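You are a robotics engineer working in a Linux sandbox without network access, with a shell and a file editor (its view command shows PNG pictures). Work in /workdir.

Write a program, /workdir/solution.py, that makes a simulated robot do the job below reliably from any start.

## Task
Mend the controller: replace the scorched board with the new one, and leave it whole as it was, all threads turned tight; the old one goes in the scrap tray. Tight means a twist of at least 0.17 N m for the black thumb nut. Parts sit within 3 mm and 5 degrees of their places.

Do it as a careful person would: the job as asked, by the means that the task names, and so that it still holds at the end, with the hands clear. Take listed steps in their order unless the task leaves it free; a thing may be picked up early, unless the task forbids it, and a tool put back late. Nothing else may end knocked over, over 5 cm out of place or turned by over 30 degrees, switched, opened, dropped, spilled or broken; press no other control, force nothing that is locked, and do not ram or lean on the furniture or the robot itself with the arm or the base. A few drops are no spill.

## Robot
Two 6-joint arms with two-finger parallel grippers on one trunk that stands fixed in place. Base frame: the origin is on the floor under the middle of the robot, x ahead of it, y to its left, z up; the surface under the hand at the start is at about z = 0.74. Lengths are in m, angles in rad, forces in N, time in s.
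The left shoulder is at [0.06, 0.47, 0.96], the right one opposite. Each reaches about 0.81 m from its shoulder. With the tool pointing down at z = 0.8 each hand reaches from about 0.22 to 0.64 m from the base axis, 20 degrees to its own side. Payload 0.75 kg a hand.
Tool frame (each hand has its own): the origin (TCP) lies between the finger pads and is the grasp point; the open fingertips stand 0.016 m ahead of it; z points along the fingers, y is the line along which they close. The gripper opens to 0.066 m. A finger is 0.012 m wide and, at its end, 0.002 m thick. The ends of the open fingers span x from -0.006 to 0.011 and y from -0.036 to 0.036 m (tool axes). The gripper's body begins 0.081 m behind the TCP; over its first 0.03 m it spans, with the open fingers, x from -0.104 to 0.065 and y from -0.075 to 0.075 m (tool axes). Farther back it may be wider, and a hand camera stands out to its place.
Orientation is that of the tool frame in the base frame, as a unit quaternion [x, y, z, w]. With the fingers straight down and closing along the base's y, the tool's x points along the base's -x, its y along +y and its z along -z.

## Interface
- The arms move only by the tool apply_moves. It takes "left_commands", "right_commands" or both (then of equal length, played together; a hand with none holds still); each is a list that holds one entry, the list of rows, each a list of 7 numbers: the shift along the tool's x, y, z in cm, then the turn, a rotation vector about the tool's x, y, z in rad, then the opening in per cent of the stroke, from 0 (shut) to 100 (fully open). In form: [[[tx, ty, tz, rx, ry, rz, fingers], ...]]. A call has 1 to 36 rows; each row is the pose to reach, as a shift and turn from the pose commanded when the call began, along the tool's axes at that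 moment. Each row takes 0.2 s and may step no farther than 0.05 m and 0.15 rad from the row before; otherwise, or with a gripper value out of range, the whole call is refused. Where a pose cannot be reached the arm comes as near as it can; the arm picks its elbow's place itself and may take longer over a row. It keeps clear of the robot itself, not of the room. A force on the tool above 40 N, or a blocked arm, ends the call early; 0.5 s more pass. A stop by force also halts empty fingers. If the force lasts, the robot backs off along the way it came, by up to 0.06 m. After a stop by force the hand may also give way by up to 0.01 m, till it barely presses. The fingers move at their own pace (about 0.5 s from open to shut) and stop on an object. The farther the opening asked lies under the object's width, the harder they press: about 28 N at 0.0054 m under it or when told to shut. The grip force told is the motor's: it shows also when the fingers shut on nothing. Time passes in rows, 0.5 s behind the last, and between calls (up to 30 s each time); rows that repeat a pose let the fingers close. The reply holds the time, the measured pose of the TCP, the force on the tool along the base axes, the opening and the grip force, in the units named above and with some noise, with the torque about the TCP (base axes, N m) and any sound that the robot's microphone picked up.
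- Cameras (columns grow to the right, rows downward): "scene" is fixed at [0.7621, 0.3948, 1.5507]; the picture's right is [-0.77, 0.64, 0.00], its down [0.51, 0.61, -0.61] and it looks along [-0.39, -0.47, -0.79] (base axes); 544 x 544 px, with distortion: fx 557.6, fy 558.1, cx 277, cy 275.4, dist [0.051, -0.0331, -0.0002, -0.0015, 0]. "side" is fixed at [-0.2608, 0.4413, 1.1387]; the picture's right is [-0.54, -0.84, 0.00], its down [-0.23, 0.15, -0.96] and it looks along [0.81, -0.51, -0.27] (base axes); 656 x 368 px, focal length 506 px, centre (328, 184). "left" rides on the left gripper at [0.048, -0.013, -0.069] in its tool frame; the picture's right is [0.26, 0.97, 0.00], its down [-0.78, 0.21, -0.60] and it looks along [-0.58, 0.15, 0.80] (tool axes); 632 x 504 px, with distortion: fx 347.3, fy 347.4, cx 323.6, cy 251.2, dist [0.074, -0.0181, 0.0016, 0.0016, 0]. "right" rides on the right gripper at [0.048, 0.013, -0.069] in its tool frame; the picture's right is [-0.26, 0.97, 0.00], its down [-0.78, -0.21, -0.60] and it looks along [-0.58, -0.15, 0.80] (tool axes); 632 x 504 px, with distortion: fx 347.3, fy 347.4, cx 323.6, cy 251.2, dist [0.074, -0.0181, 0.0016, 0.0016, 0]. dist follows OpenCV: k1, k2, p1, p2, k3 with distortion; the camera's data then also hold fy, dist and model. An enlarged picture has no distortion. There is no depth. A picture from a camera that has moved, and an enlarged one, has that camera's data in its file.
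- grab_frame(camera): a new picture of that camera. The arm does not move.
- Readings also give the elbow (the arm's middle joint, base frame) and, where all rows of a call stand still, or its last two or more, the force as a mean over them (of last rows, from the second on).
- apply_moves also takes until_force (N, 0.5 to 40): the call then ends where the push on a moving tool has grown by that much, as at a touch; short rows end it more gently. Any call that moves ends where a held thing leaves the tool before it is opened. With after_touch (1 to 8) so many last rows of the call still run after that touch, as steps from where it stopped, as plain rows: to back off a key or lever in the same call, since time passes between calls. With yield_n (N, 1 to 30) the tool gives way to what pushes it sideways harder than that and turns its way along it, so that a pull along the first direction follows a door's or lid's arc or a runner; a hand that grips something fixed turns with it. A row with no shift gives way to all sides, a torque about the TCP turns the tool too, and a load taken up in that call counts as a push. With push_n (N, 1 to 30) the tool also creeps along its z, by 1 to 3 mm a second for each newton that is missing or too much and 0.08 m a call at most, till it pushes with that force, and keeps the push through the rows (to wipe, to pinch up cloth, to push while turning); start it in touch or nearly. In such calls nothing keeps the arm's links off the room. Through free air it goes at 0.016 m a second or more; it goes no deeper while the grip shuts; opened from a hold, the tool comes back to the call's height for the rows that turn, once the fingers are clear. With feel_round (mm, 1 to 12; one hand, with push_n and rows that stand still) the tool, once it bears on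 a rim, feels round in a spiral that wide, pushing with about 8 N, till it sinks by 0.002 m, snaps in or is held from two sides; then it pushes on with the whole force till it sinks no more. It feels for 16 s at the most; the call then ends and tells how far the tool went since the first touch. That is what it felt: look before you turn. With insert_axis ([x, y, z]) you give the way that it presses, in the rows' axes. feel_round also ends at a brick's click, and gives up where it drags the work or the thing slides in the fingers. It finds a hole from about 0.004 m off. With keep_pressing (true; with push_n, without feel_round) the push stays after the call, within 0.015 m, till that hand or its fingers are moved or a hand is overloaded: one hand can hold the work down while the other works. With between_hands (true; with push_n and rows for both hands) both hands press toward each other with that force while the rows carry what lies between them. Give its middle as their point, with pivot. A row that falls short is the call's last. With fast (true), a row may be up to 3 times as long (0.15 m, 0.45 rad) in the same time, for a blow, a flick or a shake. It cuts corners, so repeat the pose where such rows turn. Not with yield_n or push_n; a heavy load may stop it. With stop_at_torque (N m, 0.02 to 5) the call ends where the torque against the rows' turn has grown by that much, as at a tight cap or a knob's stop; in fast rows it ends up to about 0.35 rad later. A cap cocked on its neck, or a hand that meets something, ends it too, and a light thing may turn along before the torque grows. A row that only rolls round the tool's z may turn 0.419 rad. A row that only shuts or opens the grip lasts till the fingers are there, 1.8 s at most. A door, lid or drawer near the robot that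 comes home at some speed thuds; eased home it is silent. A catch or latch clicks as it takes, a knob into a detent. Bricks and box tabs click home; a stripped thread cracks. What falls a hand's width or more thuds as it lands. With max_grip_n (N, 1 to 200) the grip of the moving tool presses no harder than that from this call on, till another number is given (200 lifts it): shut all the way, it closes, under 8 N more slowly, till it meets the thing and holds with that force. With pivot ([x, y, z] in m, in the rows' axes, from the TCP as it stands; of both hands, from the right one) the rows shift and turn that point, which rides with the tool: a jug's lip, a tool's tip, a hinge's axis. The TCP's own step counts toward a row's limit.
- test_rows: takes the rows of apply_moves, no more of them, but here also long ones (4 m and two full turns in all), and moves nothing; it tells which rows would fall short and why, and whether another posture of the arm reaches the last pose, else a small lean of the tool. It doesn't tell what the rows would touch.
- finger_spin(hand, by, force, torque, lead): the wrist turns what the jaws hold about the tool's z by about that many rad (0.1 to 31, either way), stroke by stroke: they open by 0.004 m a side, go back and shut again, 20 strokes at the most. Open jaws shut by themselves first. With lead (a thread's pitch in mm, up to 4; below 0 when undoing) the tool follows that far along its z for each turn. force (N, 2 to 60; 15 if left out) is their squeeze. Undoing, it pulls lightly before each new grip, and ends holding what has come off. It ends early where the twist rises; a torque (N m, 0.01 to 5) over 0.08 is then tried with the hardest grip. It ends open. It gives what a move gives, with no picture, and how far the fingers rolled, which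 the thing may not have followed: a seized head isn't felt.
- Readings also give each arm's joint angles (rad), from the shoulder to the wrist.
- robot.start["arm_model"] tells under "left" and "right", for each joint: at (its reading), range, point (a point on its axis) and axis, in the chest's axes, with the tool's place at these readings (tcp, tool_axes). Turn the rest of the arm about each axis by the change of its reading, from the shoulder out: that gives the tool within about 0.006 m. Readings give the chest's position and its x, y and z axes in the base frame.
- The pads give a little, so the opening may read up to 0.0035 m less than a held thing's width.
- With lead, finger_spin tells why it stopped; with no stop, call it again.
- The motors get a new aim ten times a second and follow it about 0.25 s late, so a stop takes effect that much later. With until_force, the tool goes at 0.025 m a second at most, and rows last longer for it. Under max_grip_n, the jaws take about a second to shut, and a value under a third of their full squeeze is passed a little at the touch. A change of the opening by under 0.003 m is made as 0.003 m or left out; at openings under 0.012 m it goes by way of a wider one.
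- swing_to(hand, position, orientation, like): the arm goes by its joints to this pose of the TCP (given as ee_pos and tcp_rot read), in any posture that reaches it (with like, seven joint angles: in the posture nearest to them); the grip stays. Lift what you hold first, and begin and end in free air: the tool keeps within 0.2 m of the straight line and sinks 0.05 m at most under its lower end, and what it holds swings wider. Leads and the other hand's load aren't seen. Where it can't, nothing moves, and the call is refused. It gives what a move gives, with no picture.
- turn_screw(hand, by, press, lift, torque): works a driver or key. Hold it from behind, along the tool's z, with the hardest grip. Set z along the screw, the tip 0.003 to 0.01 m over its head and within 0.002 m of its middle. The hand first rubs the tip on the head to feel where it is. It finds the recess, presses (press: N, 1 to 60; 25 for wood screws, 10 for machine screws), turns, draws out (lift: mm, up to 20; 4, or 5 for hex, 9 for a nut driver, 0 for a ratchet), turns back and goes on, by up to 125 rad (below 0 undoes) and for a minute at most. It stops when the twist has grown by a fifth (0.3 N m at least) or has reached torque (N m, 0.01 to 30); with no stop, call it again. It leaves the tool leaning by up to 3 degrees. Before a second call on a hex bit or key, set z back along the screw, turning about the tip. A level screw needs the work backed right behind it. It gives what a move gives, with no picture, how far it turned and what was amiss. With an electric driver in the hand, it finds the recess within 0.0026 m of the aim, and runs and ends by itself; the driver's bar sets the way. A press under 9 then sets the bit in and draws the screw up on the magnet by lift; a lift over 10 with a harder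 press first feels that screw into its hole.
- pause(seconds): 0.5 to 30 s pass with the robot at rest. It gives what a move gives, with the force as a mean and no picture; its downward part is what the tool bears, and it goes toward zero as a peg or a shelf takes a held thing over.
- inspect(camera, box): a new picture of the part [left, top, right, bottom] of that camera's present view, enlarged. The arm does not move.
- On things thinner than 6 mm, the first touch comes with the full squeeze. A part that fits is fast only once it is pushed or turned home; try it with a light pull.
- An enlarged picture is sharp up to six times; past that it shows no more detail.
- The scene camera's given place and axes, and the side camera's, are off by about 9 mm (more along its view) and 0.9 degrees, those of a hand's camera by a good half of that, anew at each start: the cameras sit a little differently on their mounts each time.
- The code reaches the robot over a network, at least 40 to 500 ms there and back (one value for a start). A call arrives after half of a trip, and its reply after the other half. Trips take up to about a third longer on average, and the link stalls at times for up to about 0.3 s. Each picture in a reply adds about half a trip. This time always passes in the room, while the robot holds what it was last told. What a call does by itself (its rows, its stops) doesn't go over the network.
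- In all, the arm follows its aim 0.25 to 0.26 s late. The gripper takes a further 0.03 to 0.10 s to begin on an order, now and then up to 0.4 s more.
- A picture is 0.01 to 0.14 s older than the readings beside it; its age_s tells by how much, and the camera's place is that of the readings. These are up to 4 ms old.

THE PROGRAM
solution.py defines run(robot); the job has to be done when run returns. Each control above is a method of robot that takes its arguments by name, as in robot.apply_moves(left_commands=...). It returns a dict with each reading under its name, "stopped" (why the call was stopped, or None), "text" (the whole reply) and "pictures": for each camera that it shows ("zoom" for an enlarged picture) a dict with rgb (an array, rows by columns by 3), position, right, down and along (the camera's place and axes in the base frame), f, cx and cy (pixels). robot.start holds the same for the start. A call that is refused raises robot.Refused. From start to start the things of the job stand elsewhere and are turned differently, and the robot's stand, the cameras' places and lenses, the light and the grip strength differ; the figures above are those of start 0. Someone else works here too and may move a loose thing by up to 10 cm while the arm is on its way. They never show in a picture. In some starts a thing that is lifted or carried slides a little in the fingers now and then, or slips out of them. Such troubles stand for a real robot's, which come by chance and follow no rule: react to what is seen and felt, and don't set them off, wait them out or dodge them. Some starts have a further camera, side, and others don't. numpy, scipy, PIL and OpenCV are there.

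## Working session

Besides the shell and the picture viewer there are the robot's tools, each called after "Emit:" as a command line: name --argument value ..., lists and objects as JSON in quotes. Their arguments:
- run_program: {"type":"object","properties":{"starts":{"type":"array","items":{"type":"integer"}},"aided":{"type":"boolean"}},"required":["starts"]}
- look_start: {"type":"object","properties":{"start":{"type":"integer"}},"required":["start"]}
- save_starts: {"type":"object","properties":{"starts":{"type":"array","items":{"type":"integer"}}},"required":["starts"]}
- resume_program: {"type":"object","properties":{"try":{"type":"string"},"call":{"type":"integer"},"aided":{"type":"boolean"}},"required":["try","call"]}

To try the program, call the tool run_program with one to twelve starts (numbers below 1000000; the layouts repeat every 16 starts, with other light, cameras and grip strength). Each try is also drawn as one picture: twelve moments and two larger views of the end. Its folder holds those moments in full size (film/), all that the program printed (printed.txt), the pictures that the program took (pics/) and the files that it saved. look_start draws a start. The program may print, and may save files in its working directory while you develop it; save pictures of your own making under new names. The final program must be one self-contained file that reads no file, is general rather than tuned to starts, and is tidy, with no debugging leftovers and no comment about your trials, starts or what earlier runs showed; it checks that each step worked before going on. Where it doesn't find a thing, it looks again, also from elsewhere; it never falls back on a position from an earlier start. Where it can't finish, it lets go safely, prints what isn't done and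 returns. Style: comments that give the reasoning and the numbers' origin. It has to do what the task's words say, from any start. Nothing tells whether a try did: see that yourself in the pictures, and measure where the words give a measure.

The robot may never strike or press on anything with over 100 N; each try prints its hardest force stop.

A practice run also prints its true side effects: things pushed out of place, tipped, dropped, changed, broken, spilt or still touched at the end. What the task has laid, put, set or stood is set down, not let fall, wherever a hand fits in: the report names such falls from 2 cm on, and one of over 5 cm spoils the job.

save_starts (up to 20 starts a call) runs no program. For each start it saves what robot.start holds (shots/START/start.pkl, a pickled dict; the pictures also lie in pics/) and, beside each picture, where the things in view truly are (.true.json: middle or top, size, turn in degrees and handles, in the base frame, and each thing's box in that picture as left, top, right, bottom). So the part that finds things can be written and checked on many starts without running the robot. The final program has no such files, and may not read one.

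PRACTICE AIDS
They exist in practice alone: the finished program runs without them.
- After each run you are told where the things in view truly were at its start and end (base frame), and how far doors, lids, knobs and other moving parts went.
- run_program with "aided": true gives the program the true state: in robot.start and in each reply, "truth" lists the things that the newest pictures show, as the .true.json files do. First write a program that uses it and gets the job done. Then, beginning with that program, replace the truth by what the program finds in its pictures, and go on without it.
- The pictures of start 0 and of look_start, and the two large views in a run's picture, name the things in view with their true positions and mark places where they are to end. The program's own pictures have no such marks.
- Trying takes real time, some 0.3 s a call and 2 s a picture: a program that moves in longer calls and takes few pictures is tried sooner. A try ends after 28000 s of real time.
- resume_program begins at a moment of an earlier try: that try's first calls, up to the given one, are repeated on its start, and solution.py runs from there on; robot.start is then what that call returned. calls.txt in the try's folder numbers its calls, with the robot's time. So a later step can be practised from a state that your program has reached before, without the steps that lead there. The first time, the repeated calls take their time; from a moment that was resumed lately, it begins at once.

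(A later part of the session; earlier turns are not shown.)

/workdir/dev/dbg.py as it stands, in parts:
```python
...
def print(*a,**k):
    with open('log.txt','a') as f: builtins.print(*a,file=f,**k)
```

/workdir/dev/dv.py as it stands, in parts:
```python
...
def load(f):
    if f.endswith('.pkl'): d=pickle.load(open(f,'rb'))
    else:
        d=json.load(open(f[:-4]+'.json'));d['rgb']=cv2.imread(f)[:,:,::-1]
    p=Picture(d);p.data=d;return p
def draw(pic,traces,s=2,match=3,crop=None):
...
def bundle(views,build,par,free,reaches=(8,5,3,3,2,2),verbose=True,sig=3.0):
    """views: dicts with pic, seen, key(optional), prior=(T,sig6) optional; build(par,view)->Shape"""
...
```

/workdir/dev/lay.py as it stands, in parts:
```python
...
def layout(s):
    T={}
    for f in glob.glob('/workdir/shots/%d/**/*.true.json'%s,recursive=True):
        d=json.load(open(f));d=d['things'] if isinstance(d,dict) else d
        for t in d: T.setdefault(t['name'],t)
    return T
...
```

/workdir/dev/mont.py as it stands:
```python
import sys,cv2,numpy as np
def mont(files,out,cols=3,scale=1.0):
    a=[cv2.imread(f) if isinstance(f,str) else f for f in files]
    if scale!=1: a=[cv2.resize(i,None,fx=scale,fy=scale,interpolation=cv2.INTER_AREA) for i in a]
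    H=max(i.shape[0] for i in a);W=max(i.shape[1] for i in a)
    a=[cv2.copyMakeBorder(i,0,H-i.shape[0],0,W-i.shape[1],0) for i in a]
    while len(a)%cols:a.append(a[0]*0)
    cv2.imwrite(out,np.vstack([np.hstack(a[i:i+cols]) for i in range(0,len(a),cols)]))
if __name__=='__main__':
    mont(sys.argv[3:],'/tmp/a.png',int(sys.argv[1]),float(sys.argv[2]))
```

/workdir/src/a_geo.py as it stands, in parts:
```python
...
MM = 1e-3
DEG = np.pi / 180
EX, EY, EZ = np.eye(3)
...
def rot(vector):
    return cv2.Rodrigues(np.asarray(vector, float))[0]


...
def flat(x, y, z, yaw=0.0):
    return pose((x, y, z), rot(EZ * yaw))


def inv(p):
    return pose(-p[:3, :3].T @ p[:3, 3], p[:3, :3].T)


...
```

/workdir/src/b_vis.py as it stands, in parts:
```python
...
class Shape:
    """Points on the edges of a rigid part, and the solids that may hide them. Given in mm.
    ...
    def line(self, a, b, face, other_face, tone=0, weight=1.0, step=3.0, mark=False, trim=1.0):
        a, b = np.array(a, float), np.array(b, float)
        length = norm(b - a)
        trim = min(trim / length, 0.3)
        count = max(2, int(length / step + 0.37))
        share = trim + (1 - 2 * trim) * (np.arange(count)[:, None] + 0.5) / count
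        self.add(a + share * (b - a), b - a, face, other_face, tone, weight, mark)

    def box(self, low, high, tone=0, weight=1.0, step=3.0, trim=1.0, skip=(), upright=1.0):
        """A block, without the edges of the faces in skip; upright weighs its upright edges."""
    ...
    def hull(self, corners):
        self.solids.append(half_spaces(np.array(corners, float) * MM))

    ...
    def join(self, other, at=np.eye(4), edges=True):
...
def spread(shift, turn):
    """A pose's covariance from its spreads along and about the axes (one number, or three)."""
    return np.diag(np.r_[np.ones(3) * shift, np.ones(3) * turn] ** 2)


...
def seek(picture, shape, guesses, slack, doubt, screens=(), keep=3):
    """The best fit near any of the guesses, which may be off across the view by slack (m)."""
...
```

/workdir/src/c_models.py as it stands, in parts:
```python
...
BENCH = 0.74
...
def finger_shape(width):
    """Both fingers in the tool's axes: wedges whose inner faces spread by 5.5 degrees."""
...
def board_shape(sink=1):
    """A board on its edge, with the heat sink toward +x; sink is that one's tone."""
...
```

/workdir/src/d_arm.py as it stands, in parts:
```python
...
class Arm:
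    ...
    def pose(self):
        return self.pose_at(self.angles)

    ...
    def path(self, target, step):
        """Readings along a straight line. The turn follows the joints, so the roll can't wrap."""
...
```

Emit:
run_program --starts '[32,34,35,36,39,41,42,44,45,47]'

```text
start 32: the program ran to its end; ended at 21 s after 14 calls; force stops 0; side effects: none; picture: runs/020_start32/film.png
truly, at the start (base frame, m): controller base middle [0.443, -0.081, 0.78], turned -23.0 degrees; fan hood middle [0.443, -0.081, 0.791], turned -23.0 degrees; board middle [0.493, -0.226, 0.773], turned -54.0 degrees; black thumb nut middle [0.385, -0.056, 0.821], turned -23.0 degrees; black thumb nut middle [0.501, -0.106, 0.821], turned -23.0 degrees; scrap top [0.445, 0.23, 0.744], turned -90.0 degrees; scrap tray middle [0.445, 0.23, 0.754], turned -90.0 degrees; card rest middle [0.49, -0.223, 0.751], turned -54.0 degrees; controller leaflet middle [0.716, -0.065, 0.873], turned -78.0 degrees
truly, at the end (base frame, m): controller base middle [0.443, -0.081, 0.78], turned -23.0 degrees; fan hood middle [0.443, -0.081, 0.791], turned -23.0 degrees; board middle [0.493, -0.226, 0.773], turned -54.0 degrees; black thumb nut middle [0.385, -0.056, 0.821], turned -23.0 degrees; black thumb nut middle [0.501, -0.106, 0.821], turned -23.0 degrees; scrap top [0.445, 0.23, 0.744], turned -90.0 degrees; scrap tray middle [0.445, 0.23, 0.754], turned -90.0 degrees; card rest middle [0.49, -0.223, 0.751], turned -54.0 degrees

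start 34: the program ran to its end; ended at 22 s after 14 calls; force stops 0; side effects: none; picture: runs/020_start34/film.png
truly, at the start (base frame, m): controller base middle [0.412, -0.073, 0.78], turned -60.0 degrees; fan hood middle [0.412, -0.073, 0.791], turned -60.0 degrees; board middle [0.254, -0.2, 0.773], turned -95.0 degrees; black thumb nut middle [0.381, -0.019, 0.821], turned -60.0 degrees; black thumb nut middle [0.444, -0.128, 0.821], turned -60.0 degrees; scrap top [0.395, 0.23, 0.744], turned -90.0 degrees; card rest middle [0.254, -0.197, 0.751], turned -95.0 degrees; scrap tray middle [0.395, 0.23, 0.754], turned -90.0 degrees; controller leaflet middle [0.653, -0.087, 0.873], turned -88.0 degrees
truly, at the end (base frame, m): controller base middle [0.412, -0.073, 0.78], turned -60.0 degrees; fan hood middle [0.412, -0.073, 0.791], turned -60.0 degrees; board middle [0.254, -0.2, 0.773], turned -95.0 degrees; black thumb nut middle [0.381, -0.019, 0.821], turned -60.0 degrees; black thumb nut middle [0.444, -0.128, 0.821], turned -60.0 degrees; scrap top [0.395, 0.23, 0.744], turned -90.0 degrees; card rest middle [0.254, -0.197, 0.751], turned -95.0 degrees; scrap tray middle [0.395, 0.23, 0.754], turned -90.0 degrees; controller leaflet middle [0.653, -0.087, 0.873], turned -88.0 degrees

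start 35: the program ran to its end; ended at 19 s after 14 calls; force stops 0; side effects: none; picture: runs/020_start35/film.png
truly, at the start (base frame, m): controller base middle [0.405, -0.107, 0.78], turned -152.0 degrees; fan hood middle [0.405, -0.107, 0.791], turned -152.0 degrees; board middle [0.393, -0.283, 0.773], turned -110.0 degrees; black thumb nut middle [0.46, -0.078, 0.821], turned -152.0 degrees; black thumb nut middle [0.349, -0.137, 0.821], turned -152.0 degrees; scrap top [0.445, 0.18, 0.744], turned -90.0 degrees; scrap tray middle [0.445, 0.18, 0.754], turned -90.0 degrees; card rest middle [0.394, -0.28, 0.751], turned -110.0 degrees; controller leaflet middle [0.67, -0.116, 0.873], turned -74.0 degrees
truly, at the end (base frame, m): controller base middle [0.405, -0.107, 0.78], turned -152.0 degrees; fan hood middle [0.405, -0.107, 0.791], turned -152.0 degrees; board middle [0.393, -0.283, 0.773], turned -110.0 degrees; black thumb nut middle [0.46, -0.078, 0.821], turned -152.0 degrees; black thumb nut middle [0.349, -0.137, 0.821], turned -152.0 degrees; scrap top [0.445, 0.18, 0.744], turned -90.0 degrees; card rest middle [0.394, -0.28, 0.751], turned -110.0 degrees; scrap tray middle [0.445, 0.18, 0.754], turned -90.0 degrees; label middle [0.443, 0.55, 0.815], turned -90.0 degrees

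start 36: the program ran to its end; ended at 25 s after 14 calls; force stops 0; side effects: none; picture: runs/020_start36/film.png
truly, at the start (base frame, m): controller base middle [0.444, 0.057, 0.78], turned -93.0 degrees; fan hood middle [0.444, 0.057, 0.791], turned -93.0 degrees; board middle [0.467, -0.112, 0.773], turned -110.0 degrees; black thumb nut middle [0.446, 0.12, 0.821], turned -93.0 degrees; black thumb nut middle [0.441, -0.006, 0.821], turned -93.0 degrees; scrap top [0.495, 0.28, 0.744], turned -90.0 degrees; card rest middle [0.468, -0.109, 0.751], turned -110.0 degrees; controller leaflet middle [0.631, -0.095, 0.873], turned -88.0 degrees; scrap tray middle [0.495, 0.28, 0.754], turned -90.0 degrees
truly, at the end (base frame, m): controller base middle [0.444, 0.057, 0.78], turned -93.0 degrees; fan hood middle [0.444, 0.057, 0.791], turned -93.0 degrees; board middle [0.467, -0.112, 0.773], turned -110.0 degrees; black thumb nut middle [0.446, 0.12, 0.821], turned -93.0 degrees; black thumb nut middle [0.441, -0.006, 0.821], turned -93.0 degrees; scrap top [0.495, 0.28, 0.744], turned -90.0 degrees; card rest middle [0.468, -0.109, 0.751], turned -110.0 degrees; scrap tray middle [0.495, 0.28, 0.754], turned -90.0 degrees; controller leaflet middle [0.631, -0.095, 0.873], turned -88.0 degrees

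start 39: the program ran to its end; ended at 25 s after 14 calls; force stops 0; side effects: none; picture: runs/020_start39/film.png
truly, at the start (base frame, m): controller base middle [0.423, 0.056, 0.78], turned -95.0 degrees; fan hood middle [0.423, 0.056, 0.791], turned -95.0 degrees; board middle [0.554, -0.113, 0.773], turned -73.0 degrees; black thumb nut middle [0.428, 0.119, 0.821], turned -95.0 degrees; black thumb nut middle [0.417, -0.007, 0.821], turned -95.0 degrees; scrap top [0.545, 0.33, 0.744], turned -90.0 degrees; card rest middle [0.553, -0.109, 0.751], turned -73.0 degrees; scrap tray middle [0.545, 0.33, 0.754], turned -90.0 degrees
truly, at the end (base frame, m): controller base middle [0.423, 0.056, 0.78], turned -95.0 degrees; fan hood middle [0.423, 0.056, 0.791], turned -95.0 degrees; board middle [0.554, -0.113, 0.773], turned -73.0 degrees; black thumb nut middle [0.428, 0.119, 0.821], turned -95.0 degrees; black thumb nut middle [0.417, -0.007, 0.821], turned -95.0 degrees; scrap top [0.545, 0.33, 0.744], turned -90.0 degrees; card rest middle [0.553, -0.109, 0.751], turned -73.0 degrees; scrap tray middle [0.545, 0.33, 0.754], turned -90.0 degrees

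start 41: the program ran to its end; ended at 20 s after 14 calls; force stops 0; side effects: none; picture: runs/020_start41/film.png
truly, at the start (base frame, m): controller base middle [0.476, -0.145, 0.78], turned -61.0 degrees; fan hood middle [0.476, -0.145, 0.791], turned -61.0 degrees; board middle [0.347, -0.276, 0.773], turned -65.0 degrees; black thumb nut middle [0.446, -0.09, 0.821], turned -61.0 degrees; black thumb nut middle [0.507, -0.201, 0.821], turned -61.0 degrees; scrap top [0.445, 0.13, 0.744], turned -90.0 degrees; scrap tray middle [0.445, 0.13, 0.754], turned -90.0 degrees; card rest middle [0.345, -0.273, 0.751], turned -65.0 degrees; controller leaflet middle [0.71, -0.12, 0.873], turned -97.0 degrees
truly, at the end (base frame, m): controller base middle [0.476, -0.145, 0.78], turned -61.0 degrees; fan hood middle [0.476, -0.145, 0.791], turned -61.0 degrees; board middle [0.347, -0.276, 0.773], turned -65.0 degrees; black thumb nut middle [0.446, -0.09, 0.821], turned -61.0 degrees; black thumb nut middle [0.507, -0.201, 0.821], turned -61.0 degrees; scrap top [0.445, 0.13, 0.744], turned -90.0 degrees; card rest middle [0.345, -0.273, 0.751], turned -65.0 degrees; scrap tray middle [0.445, 0.13, 0.754], turned -90.0 degrees; label middle [0.443, 0.5, 0.815], turned -90.0 degrees; label feeder middle [0.476, 0.5, 0.777], turned -90.0 degrees
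truly, parts that move: mailer right inner wall turns from 90 (shut) to 0 (open) degrees: 0 at the start, 0 to 0 on the way, 0 at the end

start 42: the program ran to its end; ended at 19 s after 14 calls; force stops 0; side effects: none; picture: runs/020_start42/film.png
truly, at the start (base frame, m): controller base middle [0.476, 0.092, 0.78], turned -54.0 degrees; fan hood middle [0.476, 0.092, 0.791], turned -54.0 degrees; board middle [0.406, -0.124, 0.773], turned -52.0 degrees; black thumb nut middle [0.439, 0.143, 0.821], turned -54.0 degrees; black thumb nut middle [0.513, 0.041, 0.821], turned -54.0 degrees; scrap top [0.495, 0.28, 0.744], turned -90.0 degrees; card rest middle [0.403, -0.121, 0.751], turned -52.0 degrees; scrap tray middle [0.495, 0.28, 0.754], turned -90.0 degrees; label middle [0.493, 0.65, 0.815], turned -90.0 degrees; controller leaflet middle [0.683, 0.0, 0.873], turned -92.0 degrees; label feeder middle [0.526, 0.65, 0.777], turned -90.0 degrees
truly, at the end (base frame, m): controller base middle [0.476, 0.092, 0.78], turned -54.0 degrees; fan hood middle [0.476, 0.092, 0.791], turned -54.0 degrees; board middle [0.406, -0.124, 0.773], turned -52.0 degrees; black thumb nut middle [0.439, 0.143, 0.821], turned -54.0 degrees; black thumb nut middle [0.513, 0.041, 0.821], turned -54.0 degrees; scrap top [0.495, 0.28, 0.744], turned -90.0 degrees; card rest middle [0.403, -0.121, 0.751], turned -52.0 degrees; scrap tray middle [0.495, 0.28, 0.754], turned -90.0 degrees

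start 44: the program ran to its end; ended at 24 s after 14 calls; force stops 0; side effects: none; picture: runs/020_start44/film.png
truly, at the start (base frame, m): controller base middle [0.45, -0.169, 0.78], turned -75.0 degrees; fan hood middle [0.45, -0.169, 0.791], turned -75.0 degrees; board middle [0.314, -0.336, 0.773], turned -106.0 degrees; black thumb nut middle [0.433, -0.108, 0.821], turned -75.0 degrees; black thumb nut middle [0.467, -0.229, 0.821], turned -75.0 degrees; scrap top [0.445, 0.13, 0.744], turned -90.0 degrees; scrap tray middle [0.445, 0.13, 0.754], turned -90.0 degrees; card rest middle [0.315, -0.333, 0.751], turned -106.0 degrees; controller leaflet middle [0.645, -0.186, 0.873], turned -99.0 degrees
truly, at the end (base frame, m): controller base middle [0.45, -0.169, 0.78], turned -75.0 degrees; fan hood middle [0.45, -0.169, 0.791], turned -75.0 degrees; board middle [0.314, -0.336, 0.773], turned -106.0 degrees; black thumb nut middle [0.433, -0.108, 0.821], turned -75.0 degrees; black thumb nut middle [0.467, -0.229, 0.821], turned -75.0 degrees; scrap top [0.445, 0.13, 0.744], turned -90.0 degrees; card rest middle [0.315, -0.333, 0.751], turned -106.0 degrees; scrap tray middle [0.445, 0.13, 0.754], turned -90.0 degrees; label middle [0.443, 0.5, 0.815], turned -90.0 degrees; controller leaflet middle [0.645, -0.186, 0.873], turned -99.0 degrees; label feeder middle [0.476, 0.5, 0.777], turned -90.0 degrees
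truly, parts that move: mailer right inner wall turns from 90 (shut) to 0 (open) degrees: 0 at the start, 0 to 0 on the way, 0 at the end

start 45: the program ran to its end; ended at 21 s after 14 calls; force stops 0; side effects: none; picture: runs/020_start45/film.png
truly, at the start (base frame, m): controller base middle [0.325, -0.208, 0.78], turned -88.0 degrees; fan hood middle [0.325, -0.208, 0.791], turned -88.0 degrees; board middle [0.423, -0.299, 0.773], turned -120.0 degrees; black thumb nut middle [0.323, -0.145, 0.821], turned -88.0 degrees; black thumb nut middle [0.327, -0.271, 0.821], turned -88.0 degrees; scrap top [0.491, 0.013, 0.744], turned 62.0 degrees; scrap tray middle [0.491, 0.013, 0.754], turned 62.0 degrees; card rest middle [0.424, -0.296, 0.751], turned -120.0 degrees
truly, at the end (base frame, m): controller base middle [0.325, -0.208, 0.78], turned -88.0 degrees; fan hood middle [0.325, -0.208, 0.791], turned -88.0 degrees; board middle [0.423, -0.299, 0.773], turned -120.0 degrees; black thumb nut middle [0.323, -0.145, 0.821], turned -88.0 degrees; black thumb nut middle [0.327, -0.271, 0.821], turned -88.0 degrees; scrap top [0.491, 0.013, 0.744], turned 62.0 degrees; card rest middle [0.424, -0.296, 0.751], turned -120.0 degrees; label middle [0.443, 0.5, 0.815], turned -90.0 degrees; scrap tray middle [0.491, 0.013, 0.754], turned 62.0 degrees; label feeder middle [0.476, 0.5, 0.777], turned -90.0 degrees
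truly, parts that move: mailer right inner wall turns from 90 (shut) to 0 (open) degrees: 0 at the start, 0 to 0 on the way, 0 at the end

start 47: the program ran to its end; ended at 23 s after 14 calls; force stops 0; side effects: none; picture: runs/020_start47/film.png
truly, at the start (base frame, m): controller base middle [0.488, -0.179, 0.78], turned -92.0 degrees; fan hood middle [0.488, -0.179, 0.791], turned -92.0 degrees; board middle [0.327, -0.198, 0.773], turned -69.0 degrees; black thumb nut middle [0.49, -0.116, 0.821], turned -92.0 degrees; black thumb nut middle [0.486, -0.242, 0.821], turned -92.0 degrees; scrap top [0.348, 0.037, 0.744], turned -163.0 degrees; scrap tray middle [0.348, 0.037, 0.754], turned -163.0 degrees; controller leaflet middle [0.646, 0.049, 0.873], turned -87.0 degrees; card rest middle [0.326, -0.194, 0.751], turned -69.0 degrees
truly, at the end (base frame, m): controller base middle [0.488, -0.179, 0.78], turned -92.0 degrees; fan hood middle [0.488, -0.179, 0.791], turned -92.0 degrees; board middle [0.327, -0.198, 0.773], turned -69.0 degrees; black thumb nut middle [0.49, -0.116, 0.821], turned -92.0 degrees; black thumb nut middle [0.486, -0.242, 0.821], turned -92.0 degrees; scrap top [0.348, 0.037, 0.744], turned -163.0 degrees; card rest middle [0.326, -0.194, 0.751], turned -69.0 degrees; scrap tray middle [0.348, 0.037, 0.754], turned -163.0 degrees
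```

```bash
cd /workdir; cat runs/020*/log.txt; python3 dev/mont.py 6 0.5 $(for s in 32 36 39 44 47; do for n in leftC leftB leftA rightA rightB rightC; do echo runs/020_start$s/$n.png; done; done)
```

```text
eye 1.0 [ 0.96  0.86  6.    4.28 -3.26 -6.44]
eye 0.9846153846153847 [ 0.11  4.34 -2.46  5.74 -1.58 -7.24]
eye 0.9927007299270073 [ 2.44  0.4   5.17  1.44 -3.49  6.12]
eye 0.9781021897810219 [  0.79   1.65   9.1   -0.81  -0.04 -10.57]
eye 1.0 [-7.6   0.91  5.62 -0.88 -4.57  0.47]
eye 0.9765625 [ 2.83  6.16 -0.57  0.53 -2.69 -0.41]
eye 0.9854014598540146 [1.64 0.23 6.66 2.34 1.82 4.57]
eye 0.9821428571428571 [  4.26   1.92 -11.76   0.57   1.56  -2.42]
eye 1.0 [ 2.5  -1.69 -6.39  1.92 -3.61 -3.44]
eye 0.9453125 [-0.93  0.59 -7.22 11.87 -4.2   5.66]
eye 0.9852941176470589 [0.35 2.68 5.03 3.16 0.01 0.14]
eye 0.9769230769230769 [-0.35 -0.27 -5.86  7.17 -6.41  7.28]
eye 0.9844961240310077 [ 0.06 -4.35 -8.29  4.92 -0.38  5.08]
eye 0.9393939393939394 [ 1.15  7.41  2.84 -0.44  2.43 -9.5 ]
eye 1.0 [ 1.71  0.6   4.39  1.89  4.59 -4.63]
eye 0.9777777777777777 [-1.69  3.86  2.03  8.9   3.49  3.53]
eye 1.0 [-0.5   4.91  5.9  -2.82  6.02 -0.81]
eye 0.9854014598540146 [-1.86 -3.92 -1.06  0.62  4.51 -1.37]
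eye 0.9919354838709677 [-2.5   3.51 -7.93  9.26  0.22  4.02]
eye 0.9782608695652174 [-4.72 -5.78  1.15  3.4   0.18 -6.99]
```

View /tmp/a.png

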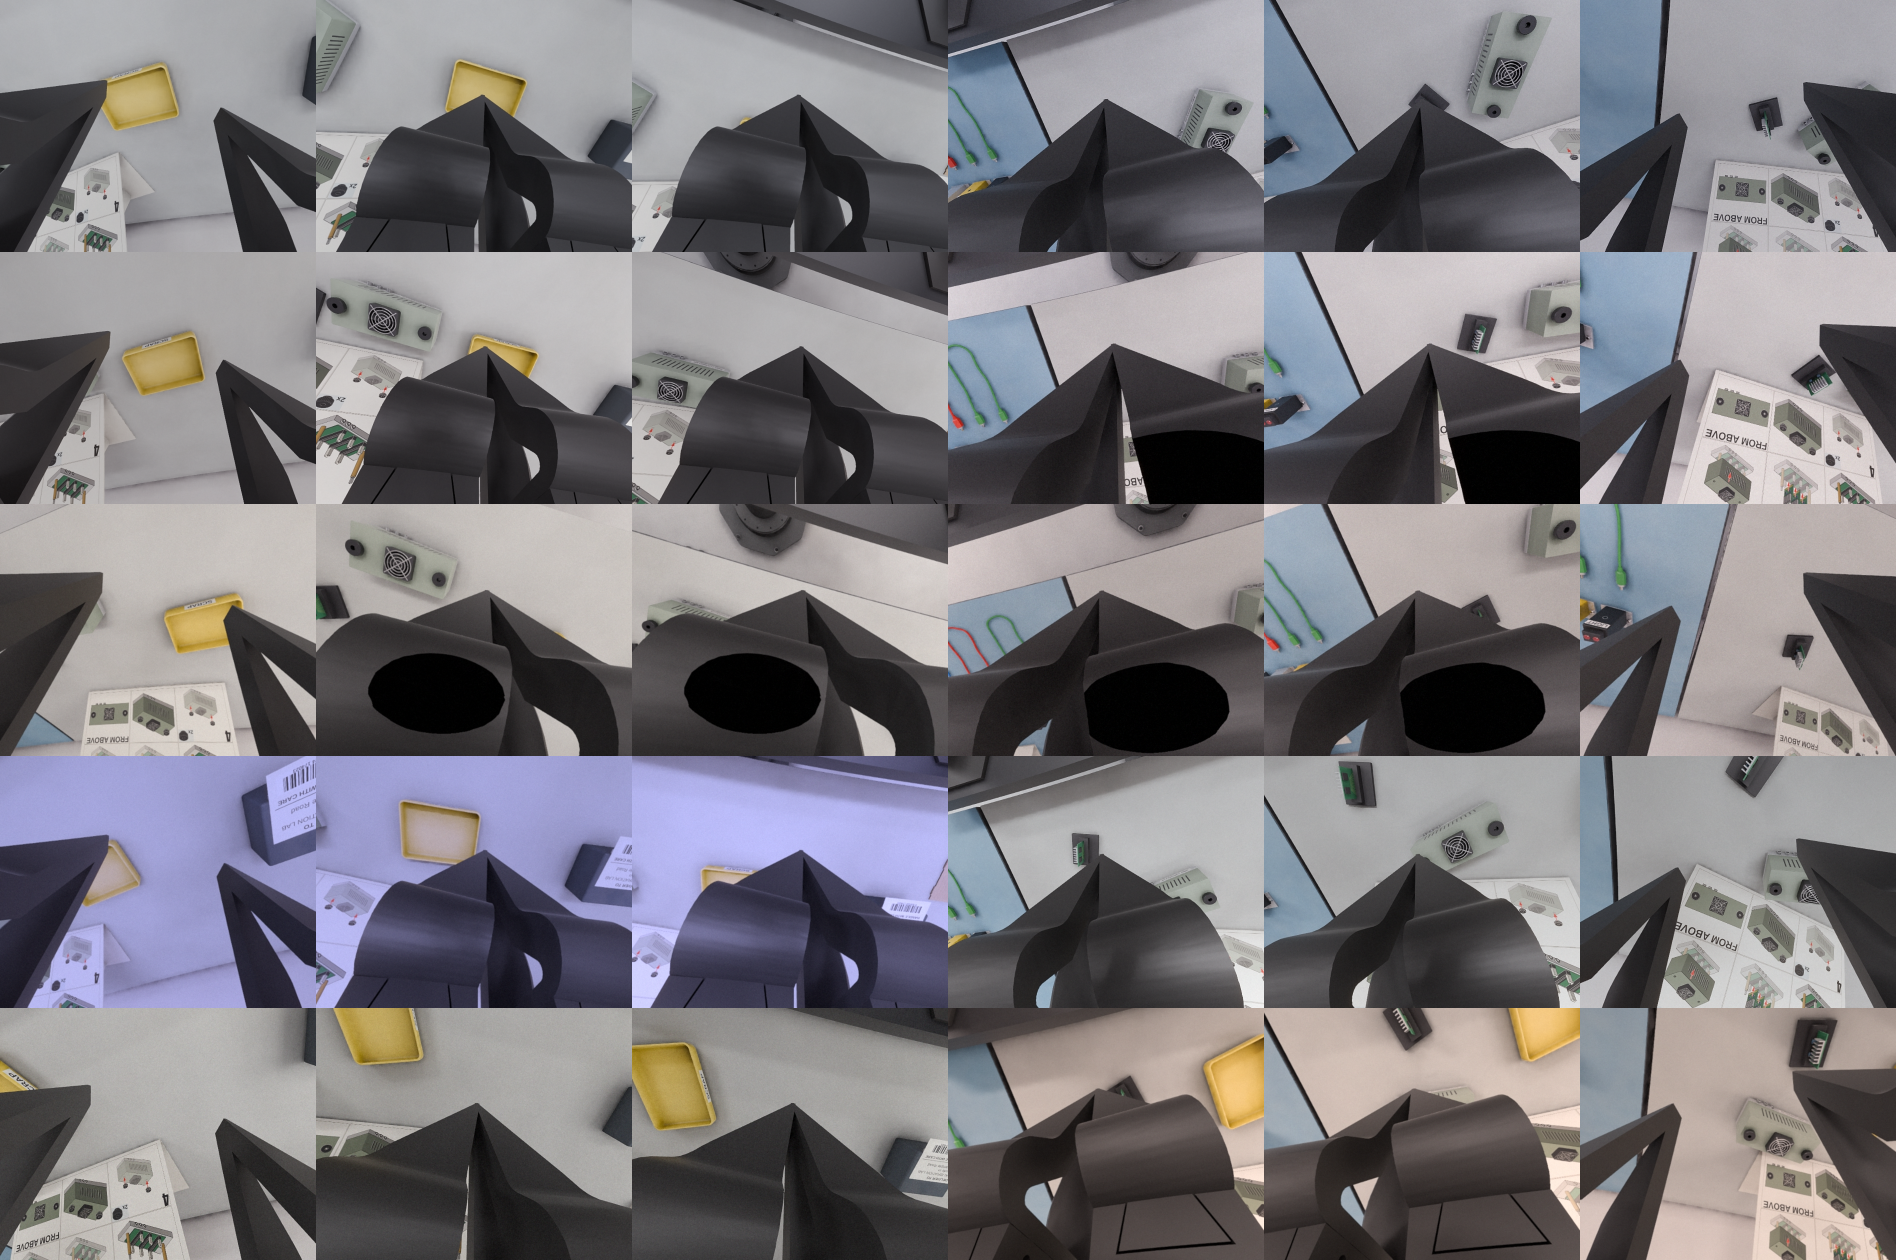

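```bash
cd /workdir; cat dev/m9.py | head -50; cat > dev/m15.py <<'E'
from dv import *
def rest(p,v=None):
    s=Shape()
    s.box((-p['a'],-p['b'],0),(p['a'],p['b'],p['h']),-1,trim=2,upright=0.3)
    s.box((-p['c'],-p['d'],p['h']),(p['c'],p['d'],p['k']),-1,0.5,skip=('-z',))
    s.join(board_shape(1),pose((p['bx']*MM,p['by']*MM,p['bz']*MM),rot(EY*p['t']*DEG)))
    return s
par=dict(a=30,b=35,h=8,c=8,d=28,k=22,bx=0,by=0,bz=8,t=2)
V=[]
def add(f,W,C):
    pic=load(f);C=pic.told if C is None else C(pic)
    g=inv(C)@W
    ft=seek(pic,rest(par),[g@flat(0,0,dz,a*DEG) for a in(-5,0,5) for dz in(-0.01,0,0.01)],0.04,spread(0.02,0.04));print(f,ft.share,ft.count)
    V.append(dict(pic=pic,seen=ft.seen,prior=(ft.seen,np.r_[[0.01]*3,[0.05]*3])))
add('../runs/003_start1/pics/004_zoom.png',flat(0.462,-0.149,BENCH,-76*DEG),None)
W5=flat(0.425,-0.194,BENCH,-97*DEG)
for f in('../runs/009_start5/in2.pkl','../runs/009_start5/in5.pkl','../runs/019_start5/p031.pkl'): add(f,W5,lambda p:p.data['extra']['pose']@inv(p.data['extra']['eye']))
add('../runs/020_start44/rightB.pkl',flat(0.315,-0.333,BENCH,-106*DEG),None)
add('../runs/020_start47/rightC.pkl',flat(0.326,-0.194,BENCH,-69*DEG),None)
add('../runs/020_start36/rightB.pkl',flat(0.468,-0.109,BENCH,-110*DEG),None)
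par=bundle(V,rest,par,['h','c','d','k','bx','by','bz','t','a','b'],reaches=(5,4,3,3,2,2))
ims=[]
for v in V:
    c=v['trace'].pixels.mean(0).astype(int);r=200 if 'zoom' in str(v['pic'].data.get('cam','zoom')) else 70;s=1 if r==200 else 3
    ims.append(draw(v['pic'],v['trace'],s,crop=[max(c[0]-r,0),max(c[1]-r,0),c[0]+r,c[1]+r]))
mont(ims,'/tmp/a.png',4)
E
python3 -c "
import sys;sys.path.insert(0,'dev')
from lay import layout
print(layout(1)['card rest'],layout(1)['board'])"; cd dev; python3 m15.py
```

```text
from dv import *
R='../runs/009_start5/'
def board(p,tone=1):
    s=Shape()
    s.box((-p['bt'],-p['bw'],p['b0']),(p['bt'],p['bw'],p['b1']),0,step=2)
    s.box((p['bt'],-p['hw'],p['h0']),(p['hb'],p['hw'],p['h1']),tone,step=2,skip=('-x','+x'))
    for k in range(-3,4):
        y=k*(p['hw']-p['ft'])/3
        s.box((p['hb'],y-p['ft'],p['h0']),(p['hx'],y+p['ft'],p['h1']),tone,step=2,skip=('-x','-z'),trim=0.5)
    for sd in(-1,1):
        s.box((-p['cx'],sd*p['cy']-p['cw'],p['c0']),(-p['bt'],sd*p['cy']+p['cw'],p['c1']),-1,step=2)
    return s
def build(p,v):
    s=Shape()
    s.box((-p['px'],-p['py'],p['p0']),(p['px'],p['py'],p['p1']),trim=3,weight=0.5,upright=0)
    s.box((-p['mx'],-p['my'],14),(p['mx'],p['my'],p['mz']),-1,skip=('-z',),upright=0)
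    for sd in(-1,1):
        s.post(63*sd,0,p['pr'],14,p['pz'],0,rims=(1,0))
        s.post(63*sd,0,p['sr'],p['pz'],p['sz'],0,rims=(0,1))
    for k in(-1,0,1):
        x=k*p['pitch']+p['x0']
        s.box((x-p['kx'],-p['ky'],p['mz']),(x+p['kx'],p['ky'],p['kz']),-1,step=2)
        for sd in(-1,1):
            s.box((x-p['gx'],sd*p['gy']-p['gw'],p['kz']),(x+p['gx'],sd*p['gy']+p['gw'],p['gz']),1,step=1.5,trim=0.7)
        s.join(board(p,1 if k<1 else 0),pose(((x+p['dx%d'%(k+1)])*MM,p['dy%d'%(k+1)]*MM,0)))
    return s
par=dict(px=76,py=33,p0=0,p1=14,bt=0.8,bw=23,b0=16,b1=66,hw=15.1,h0=45,h1=66,hb=2.8,hx=9,ft=0.75,cx=2.8,cy=10,cw=5,c0=50,c1=63.5,mx=55,my=28.5,mz=15.6,pr=4.3,pz=72,sr=2.5,sz=81,pitch=32,x0=-2,kx=4.4,ky=27.5,kz=24.6,gx=3.5,gy=24,gw=3.5,gz=41.6,dx0=-2,dx1=0,dx2=0,dy0=0,dy1=0,dy2=0)
views=[]
for n in ['in%d'%i for i in range(6)]+['inz%d'%i for i in range(6)]:
    pic=load(R+n+'.pkl');e=pic.data['extra']
    g=e['eye']@inv(e['pose'])@e['W']
    if 'z' in n:
        p0=load(R+n.replace('z','')+'.pkl');g=inv(pic.told)@p0.told@[v for v in views if v['name']==n.replace('z','')][0]['seen']
    else: g=Fit(pic,build(par,None),g,spread(0.002,0.02),Shape().join(finger_shape(0.066),e['eye']).solids).seen
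    views.append(dict(pic=pic,seen=g,name=n,screens=Shape().join(finger_shape(0.066),inv(pic.told)@load(R+n.replace('z','')+'.pkl').told@e['eye']).solids))
W=e['W']
for n in('z_in','z_in2'):
    pic=load(R+n+'.pkl')
    f=seek(pic,build(par,None),[inv(pic.told)@W@flat(0,0,0,a*DEG) for a in(-2,0,2)],0.03,spread(0.01,0.02))
    print(f.share);views.append(dict(pic=pic,seen=f.seen,name=n))
free=[k for k in par if k not in('b0','dx1','dx0','dx2','dy0','dy1','dy2','hb','pz','mz')]
par=bundle(views[6:],build,par,free,reaches=(10,6,4,3,3))
pickle.dump((par,[v['seen'] for v in views]),open('/tmp/in.pkl','wb'))
if 0:mont([draw(v['pic'],v['trace'],s=1) for v in views[6:]],'/tmp/a.png',3)
{'name': 'card rest', 'centre': [0.462, -0.149, 0.751], 'size': [0.06, 0.07, 0.022], 'yaw': -77.0, 'tilt': 0, 'foot_top_z': [0.74, 0.762], 'box': [338, 258, 378, 275]} {'name': 'board', 'centre': [0.463, -0.153, 0.773], 'size': [0.012, 0.046, 0.05], 'yaw': -77.0, 'tilt': 2, 'foot_top_z': [0.748, 0.798], 'box': [349, 243, 368, 261]}
../runs/003_start1/pics/004_zoom.png 0.8013847675568744 324
../runs/009_start5/in2.pkl 0.6536423841059603 183
../runs/009_start5/in5.pkl 0.6528761061946903 184
../runs/019_start5/p031.pkl 0.6747826086956521 207
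../runs/020_start44/rightB.pkl 0.7674149502429993 205
../runs/020_start47/rightC.pkl 0.7390539483971853 290
../runs/020_start36/rightB.pkl 0.7038327526132404 252
h=7.07(0.07) c=9.73(0.08) d=29.09(0.06) k=21.26(0.11) bx=0.43(0.11) by=-0.16(0.06) bz=7.75(0.14) t=1.17(0.17) a=29.72(0.04) b=34.85(0.04)
[[0.92 0.77 0.76 0.8  0.77 0.77 0.72]
 [0.29 0.36 0.35 0.35 0.3  0.43 0.41]]
```

View /tmp/a.png

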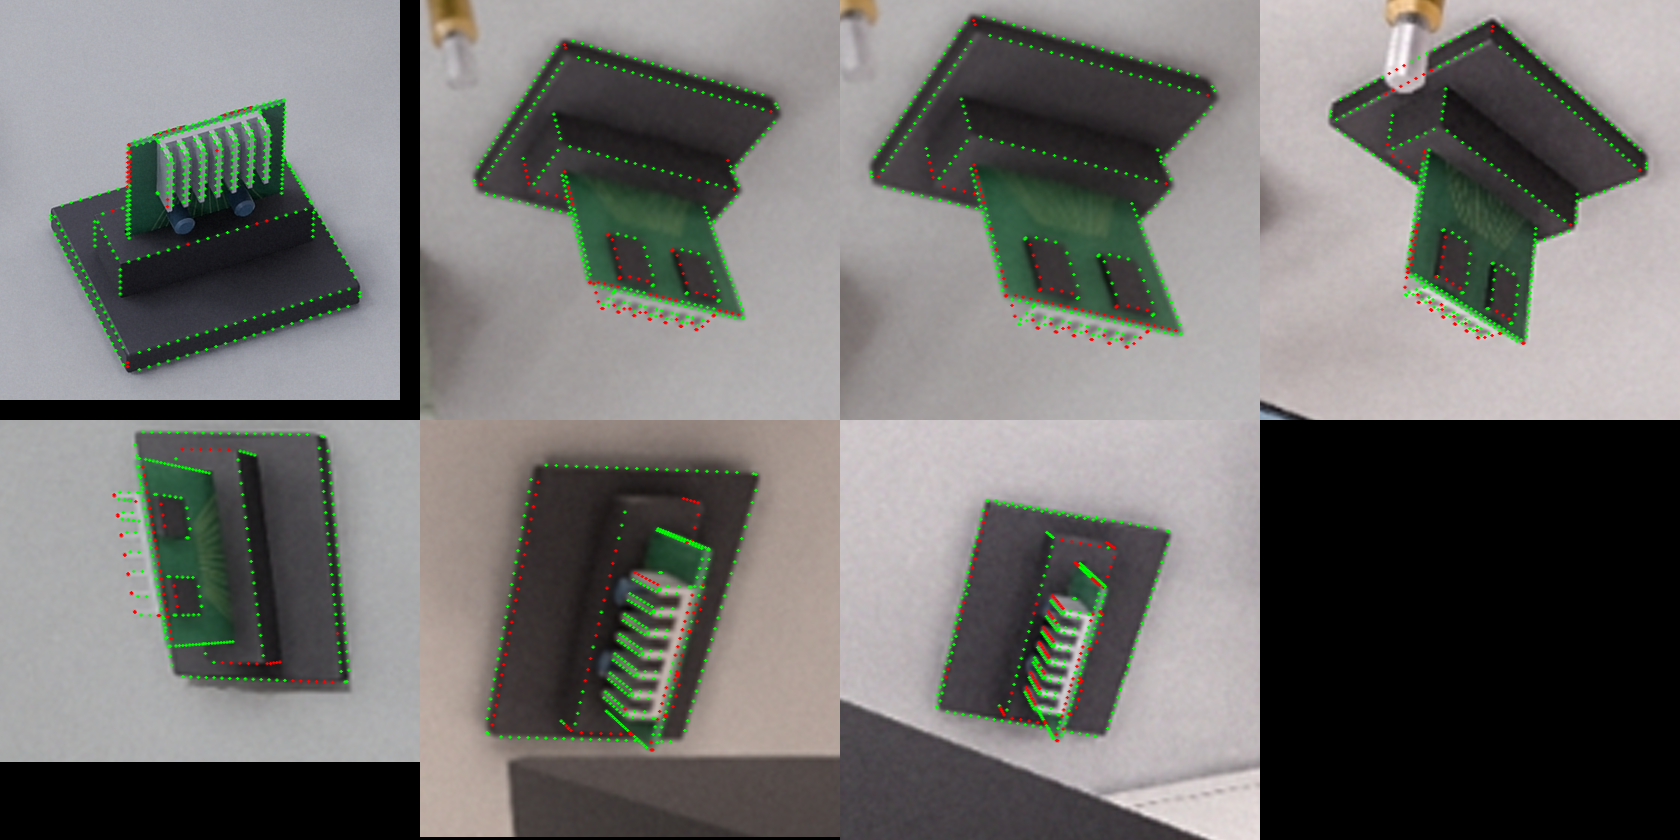

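```bash
cd /workdir; cat > dev/m16.py <<'E'
from dv import *
def tray(p,v=None):
    s=Shape()
    for (a,b,z,face,out,wt) in ((p['a'],p['b'],p['h'],EZ,1,1),(p['a']-p['w'],p['b']-p['w'],p['h'],EZ,-1,1),(p['a']-p['i'],p['b']-p['i'],p['z'],-EZ,1,1)):
        for k in(-1,1):
            s.line((k*a,-b,z),(k*a,b,z),face,k*out*EX,0,wt,step=5,trim=12)
            s.line((-a,k*b,z),(a,k*b,z),face,k*out*EY,0,wt,step=5,trim=12)
    s.hull([(x*(p['a']-4),y*(p['b']-4),z) for x in(-1,1) for y in(-1,1) for z in(0,p['h']-2)])
    return s
par=dict(a=75,b=55,h=28,w=3,i=0,z=0)
V=[]
def add(f,W):
    pic=load(f);e=pic.data['extra'];C=pic.told
    g=inv(C)@W;scr=Shape().join(finger_shape(e.get('width',0.066)),e['eye']).solids
    ft=seek(pic,tray(par),[g@flat(0,0,dz,a*DEG) for a in(-5,0,5) for dz in(-0.02,-0.01,0,0.01,0.02)],0.04,spread(0.02,0.04),scr);print(f,ft.share,ft.count)
    V.append(dict(pic=pic,seen=ft.seen,screens=scr,prior=(ft.seen,np.r_[[0.01]*3,[0.05]*3])))
for i in range(3): add('../runs/019_start5/tray%d.pkl'%i,flat(0.395,0.23,BENCH,-90*DEG))
add('../runs/020_start44/leftB.pkl',flat(0.445,0.13,BENCH,-90*DEG))
add('../runs/020_start36/leftC.pkl',flat(0.495,0.28,BENCH,-90*DEG))
add('../runs/020_start47/leftA.pkl',flat(0.348,0.037,BENCH,-163*DEG))
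par=bundle(V,tray,par,['h','w','i','z','b'],reaches=(5,4,3,3,2,2))
ims=[]
for v in V:
    c=v['trace'].pixels.mean(0).astype(int);r=140;s=2
    ims.append(draw(v['pic'],v['trace'],s,crop=[max(c[0]-r,0),max(c[1]-r,0),c[0]+r,c[1]+r]))
mont(ims,'/tmp/a.png',3)
E
cd dev; python3 m16.py; cp /tmp/a.png /tmp/b.png; cd ../runs; ls 008_start5 | tr '\n' ' '; python3 ../dev/mont.py 3 0.9 008_start5/z_up1.png 008_start5/low1.png 009_start5/h0.png 009_start5/h2.png 009_start5/h4.png 009_start5/z_lift.png
```

```text
../runs/019_start5/tray0.pkl 0.8138138138138138 152
../runs/019_start5/tray1.pkl 0.7313432835820896 128
../runs/019_start5/tray2.pkl 0.8074324324324325 130
../runs/020_start44/leftB.pkl 0.8472222222222222 108
../runs/020_start36/leftC.pkl 0.6965317919075145 129
../runs/020_start47/leftA.pkl 0.6451612903225806 112
h=25.48(1.89) w=0.10(0.04) i=-2.64(0.12) z=3.68(1.90) b=54.44(0.06)
[[0.72 1.   1.   0.88 1.   1.  ]
 [0.51 0.32 0.21 0.44 0.26 0.16]]
cal_right.pkl cal_right.png calls.txt film film.png log.txt low-1.pkl low-1.png low1.pkl low1.png p001.pkl p001.png p002.pkl p002.png p003.pkl p003.png p004.pkl p004.png p005.pkl p005.png p006.pkl p006.png p007.pkl p007.png p008.pkl p008.png p009pull.pkl p009pull.png p010.pkl p010.png p011pull.pkl p011pull.png p012.pkl p012.png p013pull.pkl p013pull.png p014.pkl p014.png p015.pkl p015.png p016.pkl p016.png p017.pkl p017.png p018.pkl p018.png p019.pkl p019.png p020.pkl p020.png p021pull.pkl p021pull.png p022.pkl p022.png p023pull.pkl p023pull.png p024.pkl p024.png p025pull.pkl p025pull.png p026.pkl p026.png pics printed.txt rel-1.pkl rel-1.png rel1.pkl rel1.png solution.py state.pkl z_up-1.pkl z_up-1.png z_up1.pkl z_up1.png 
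```

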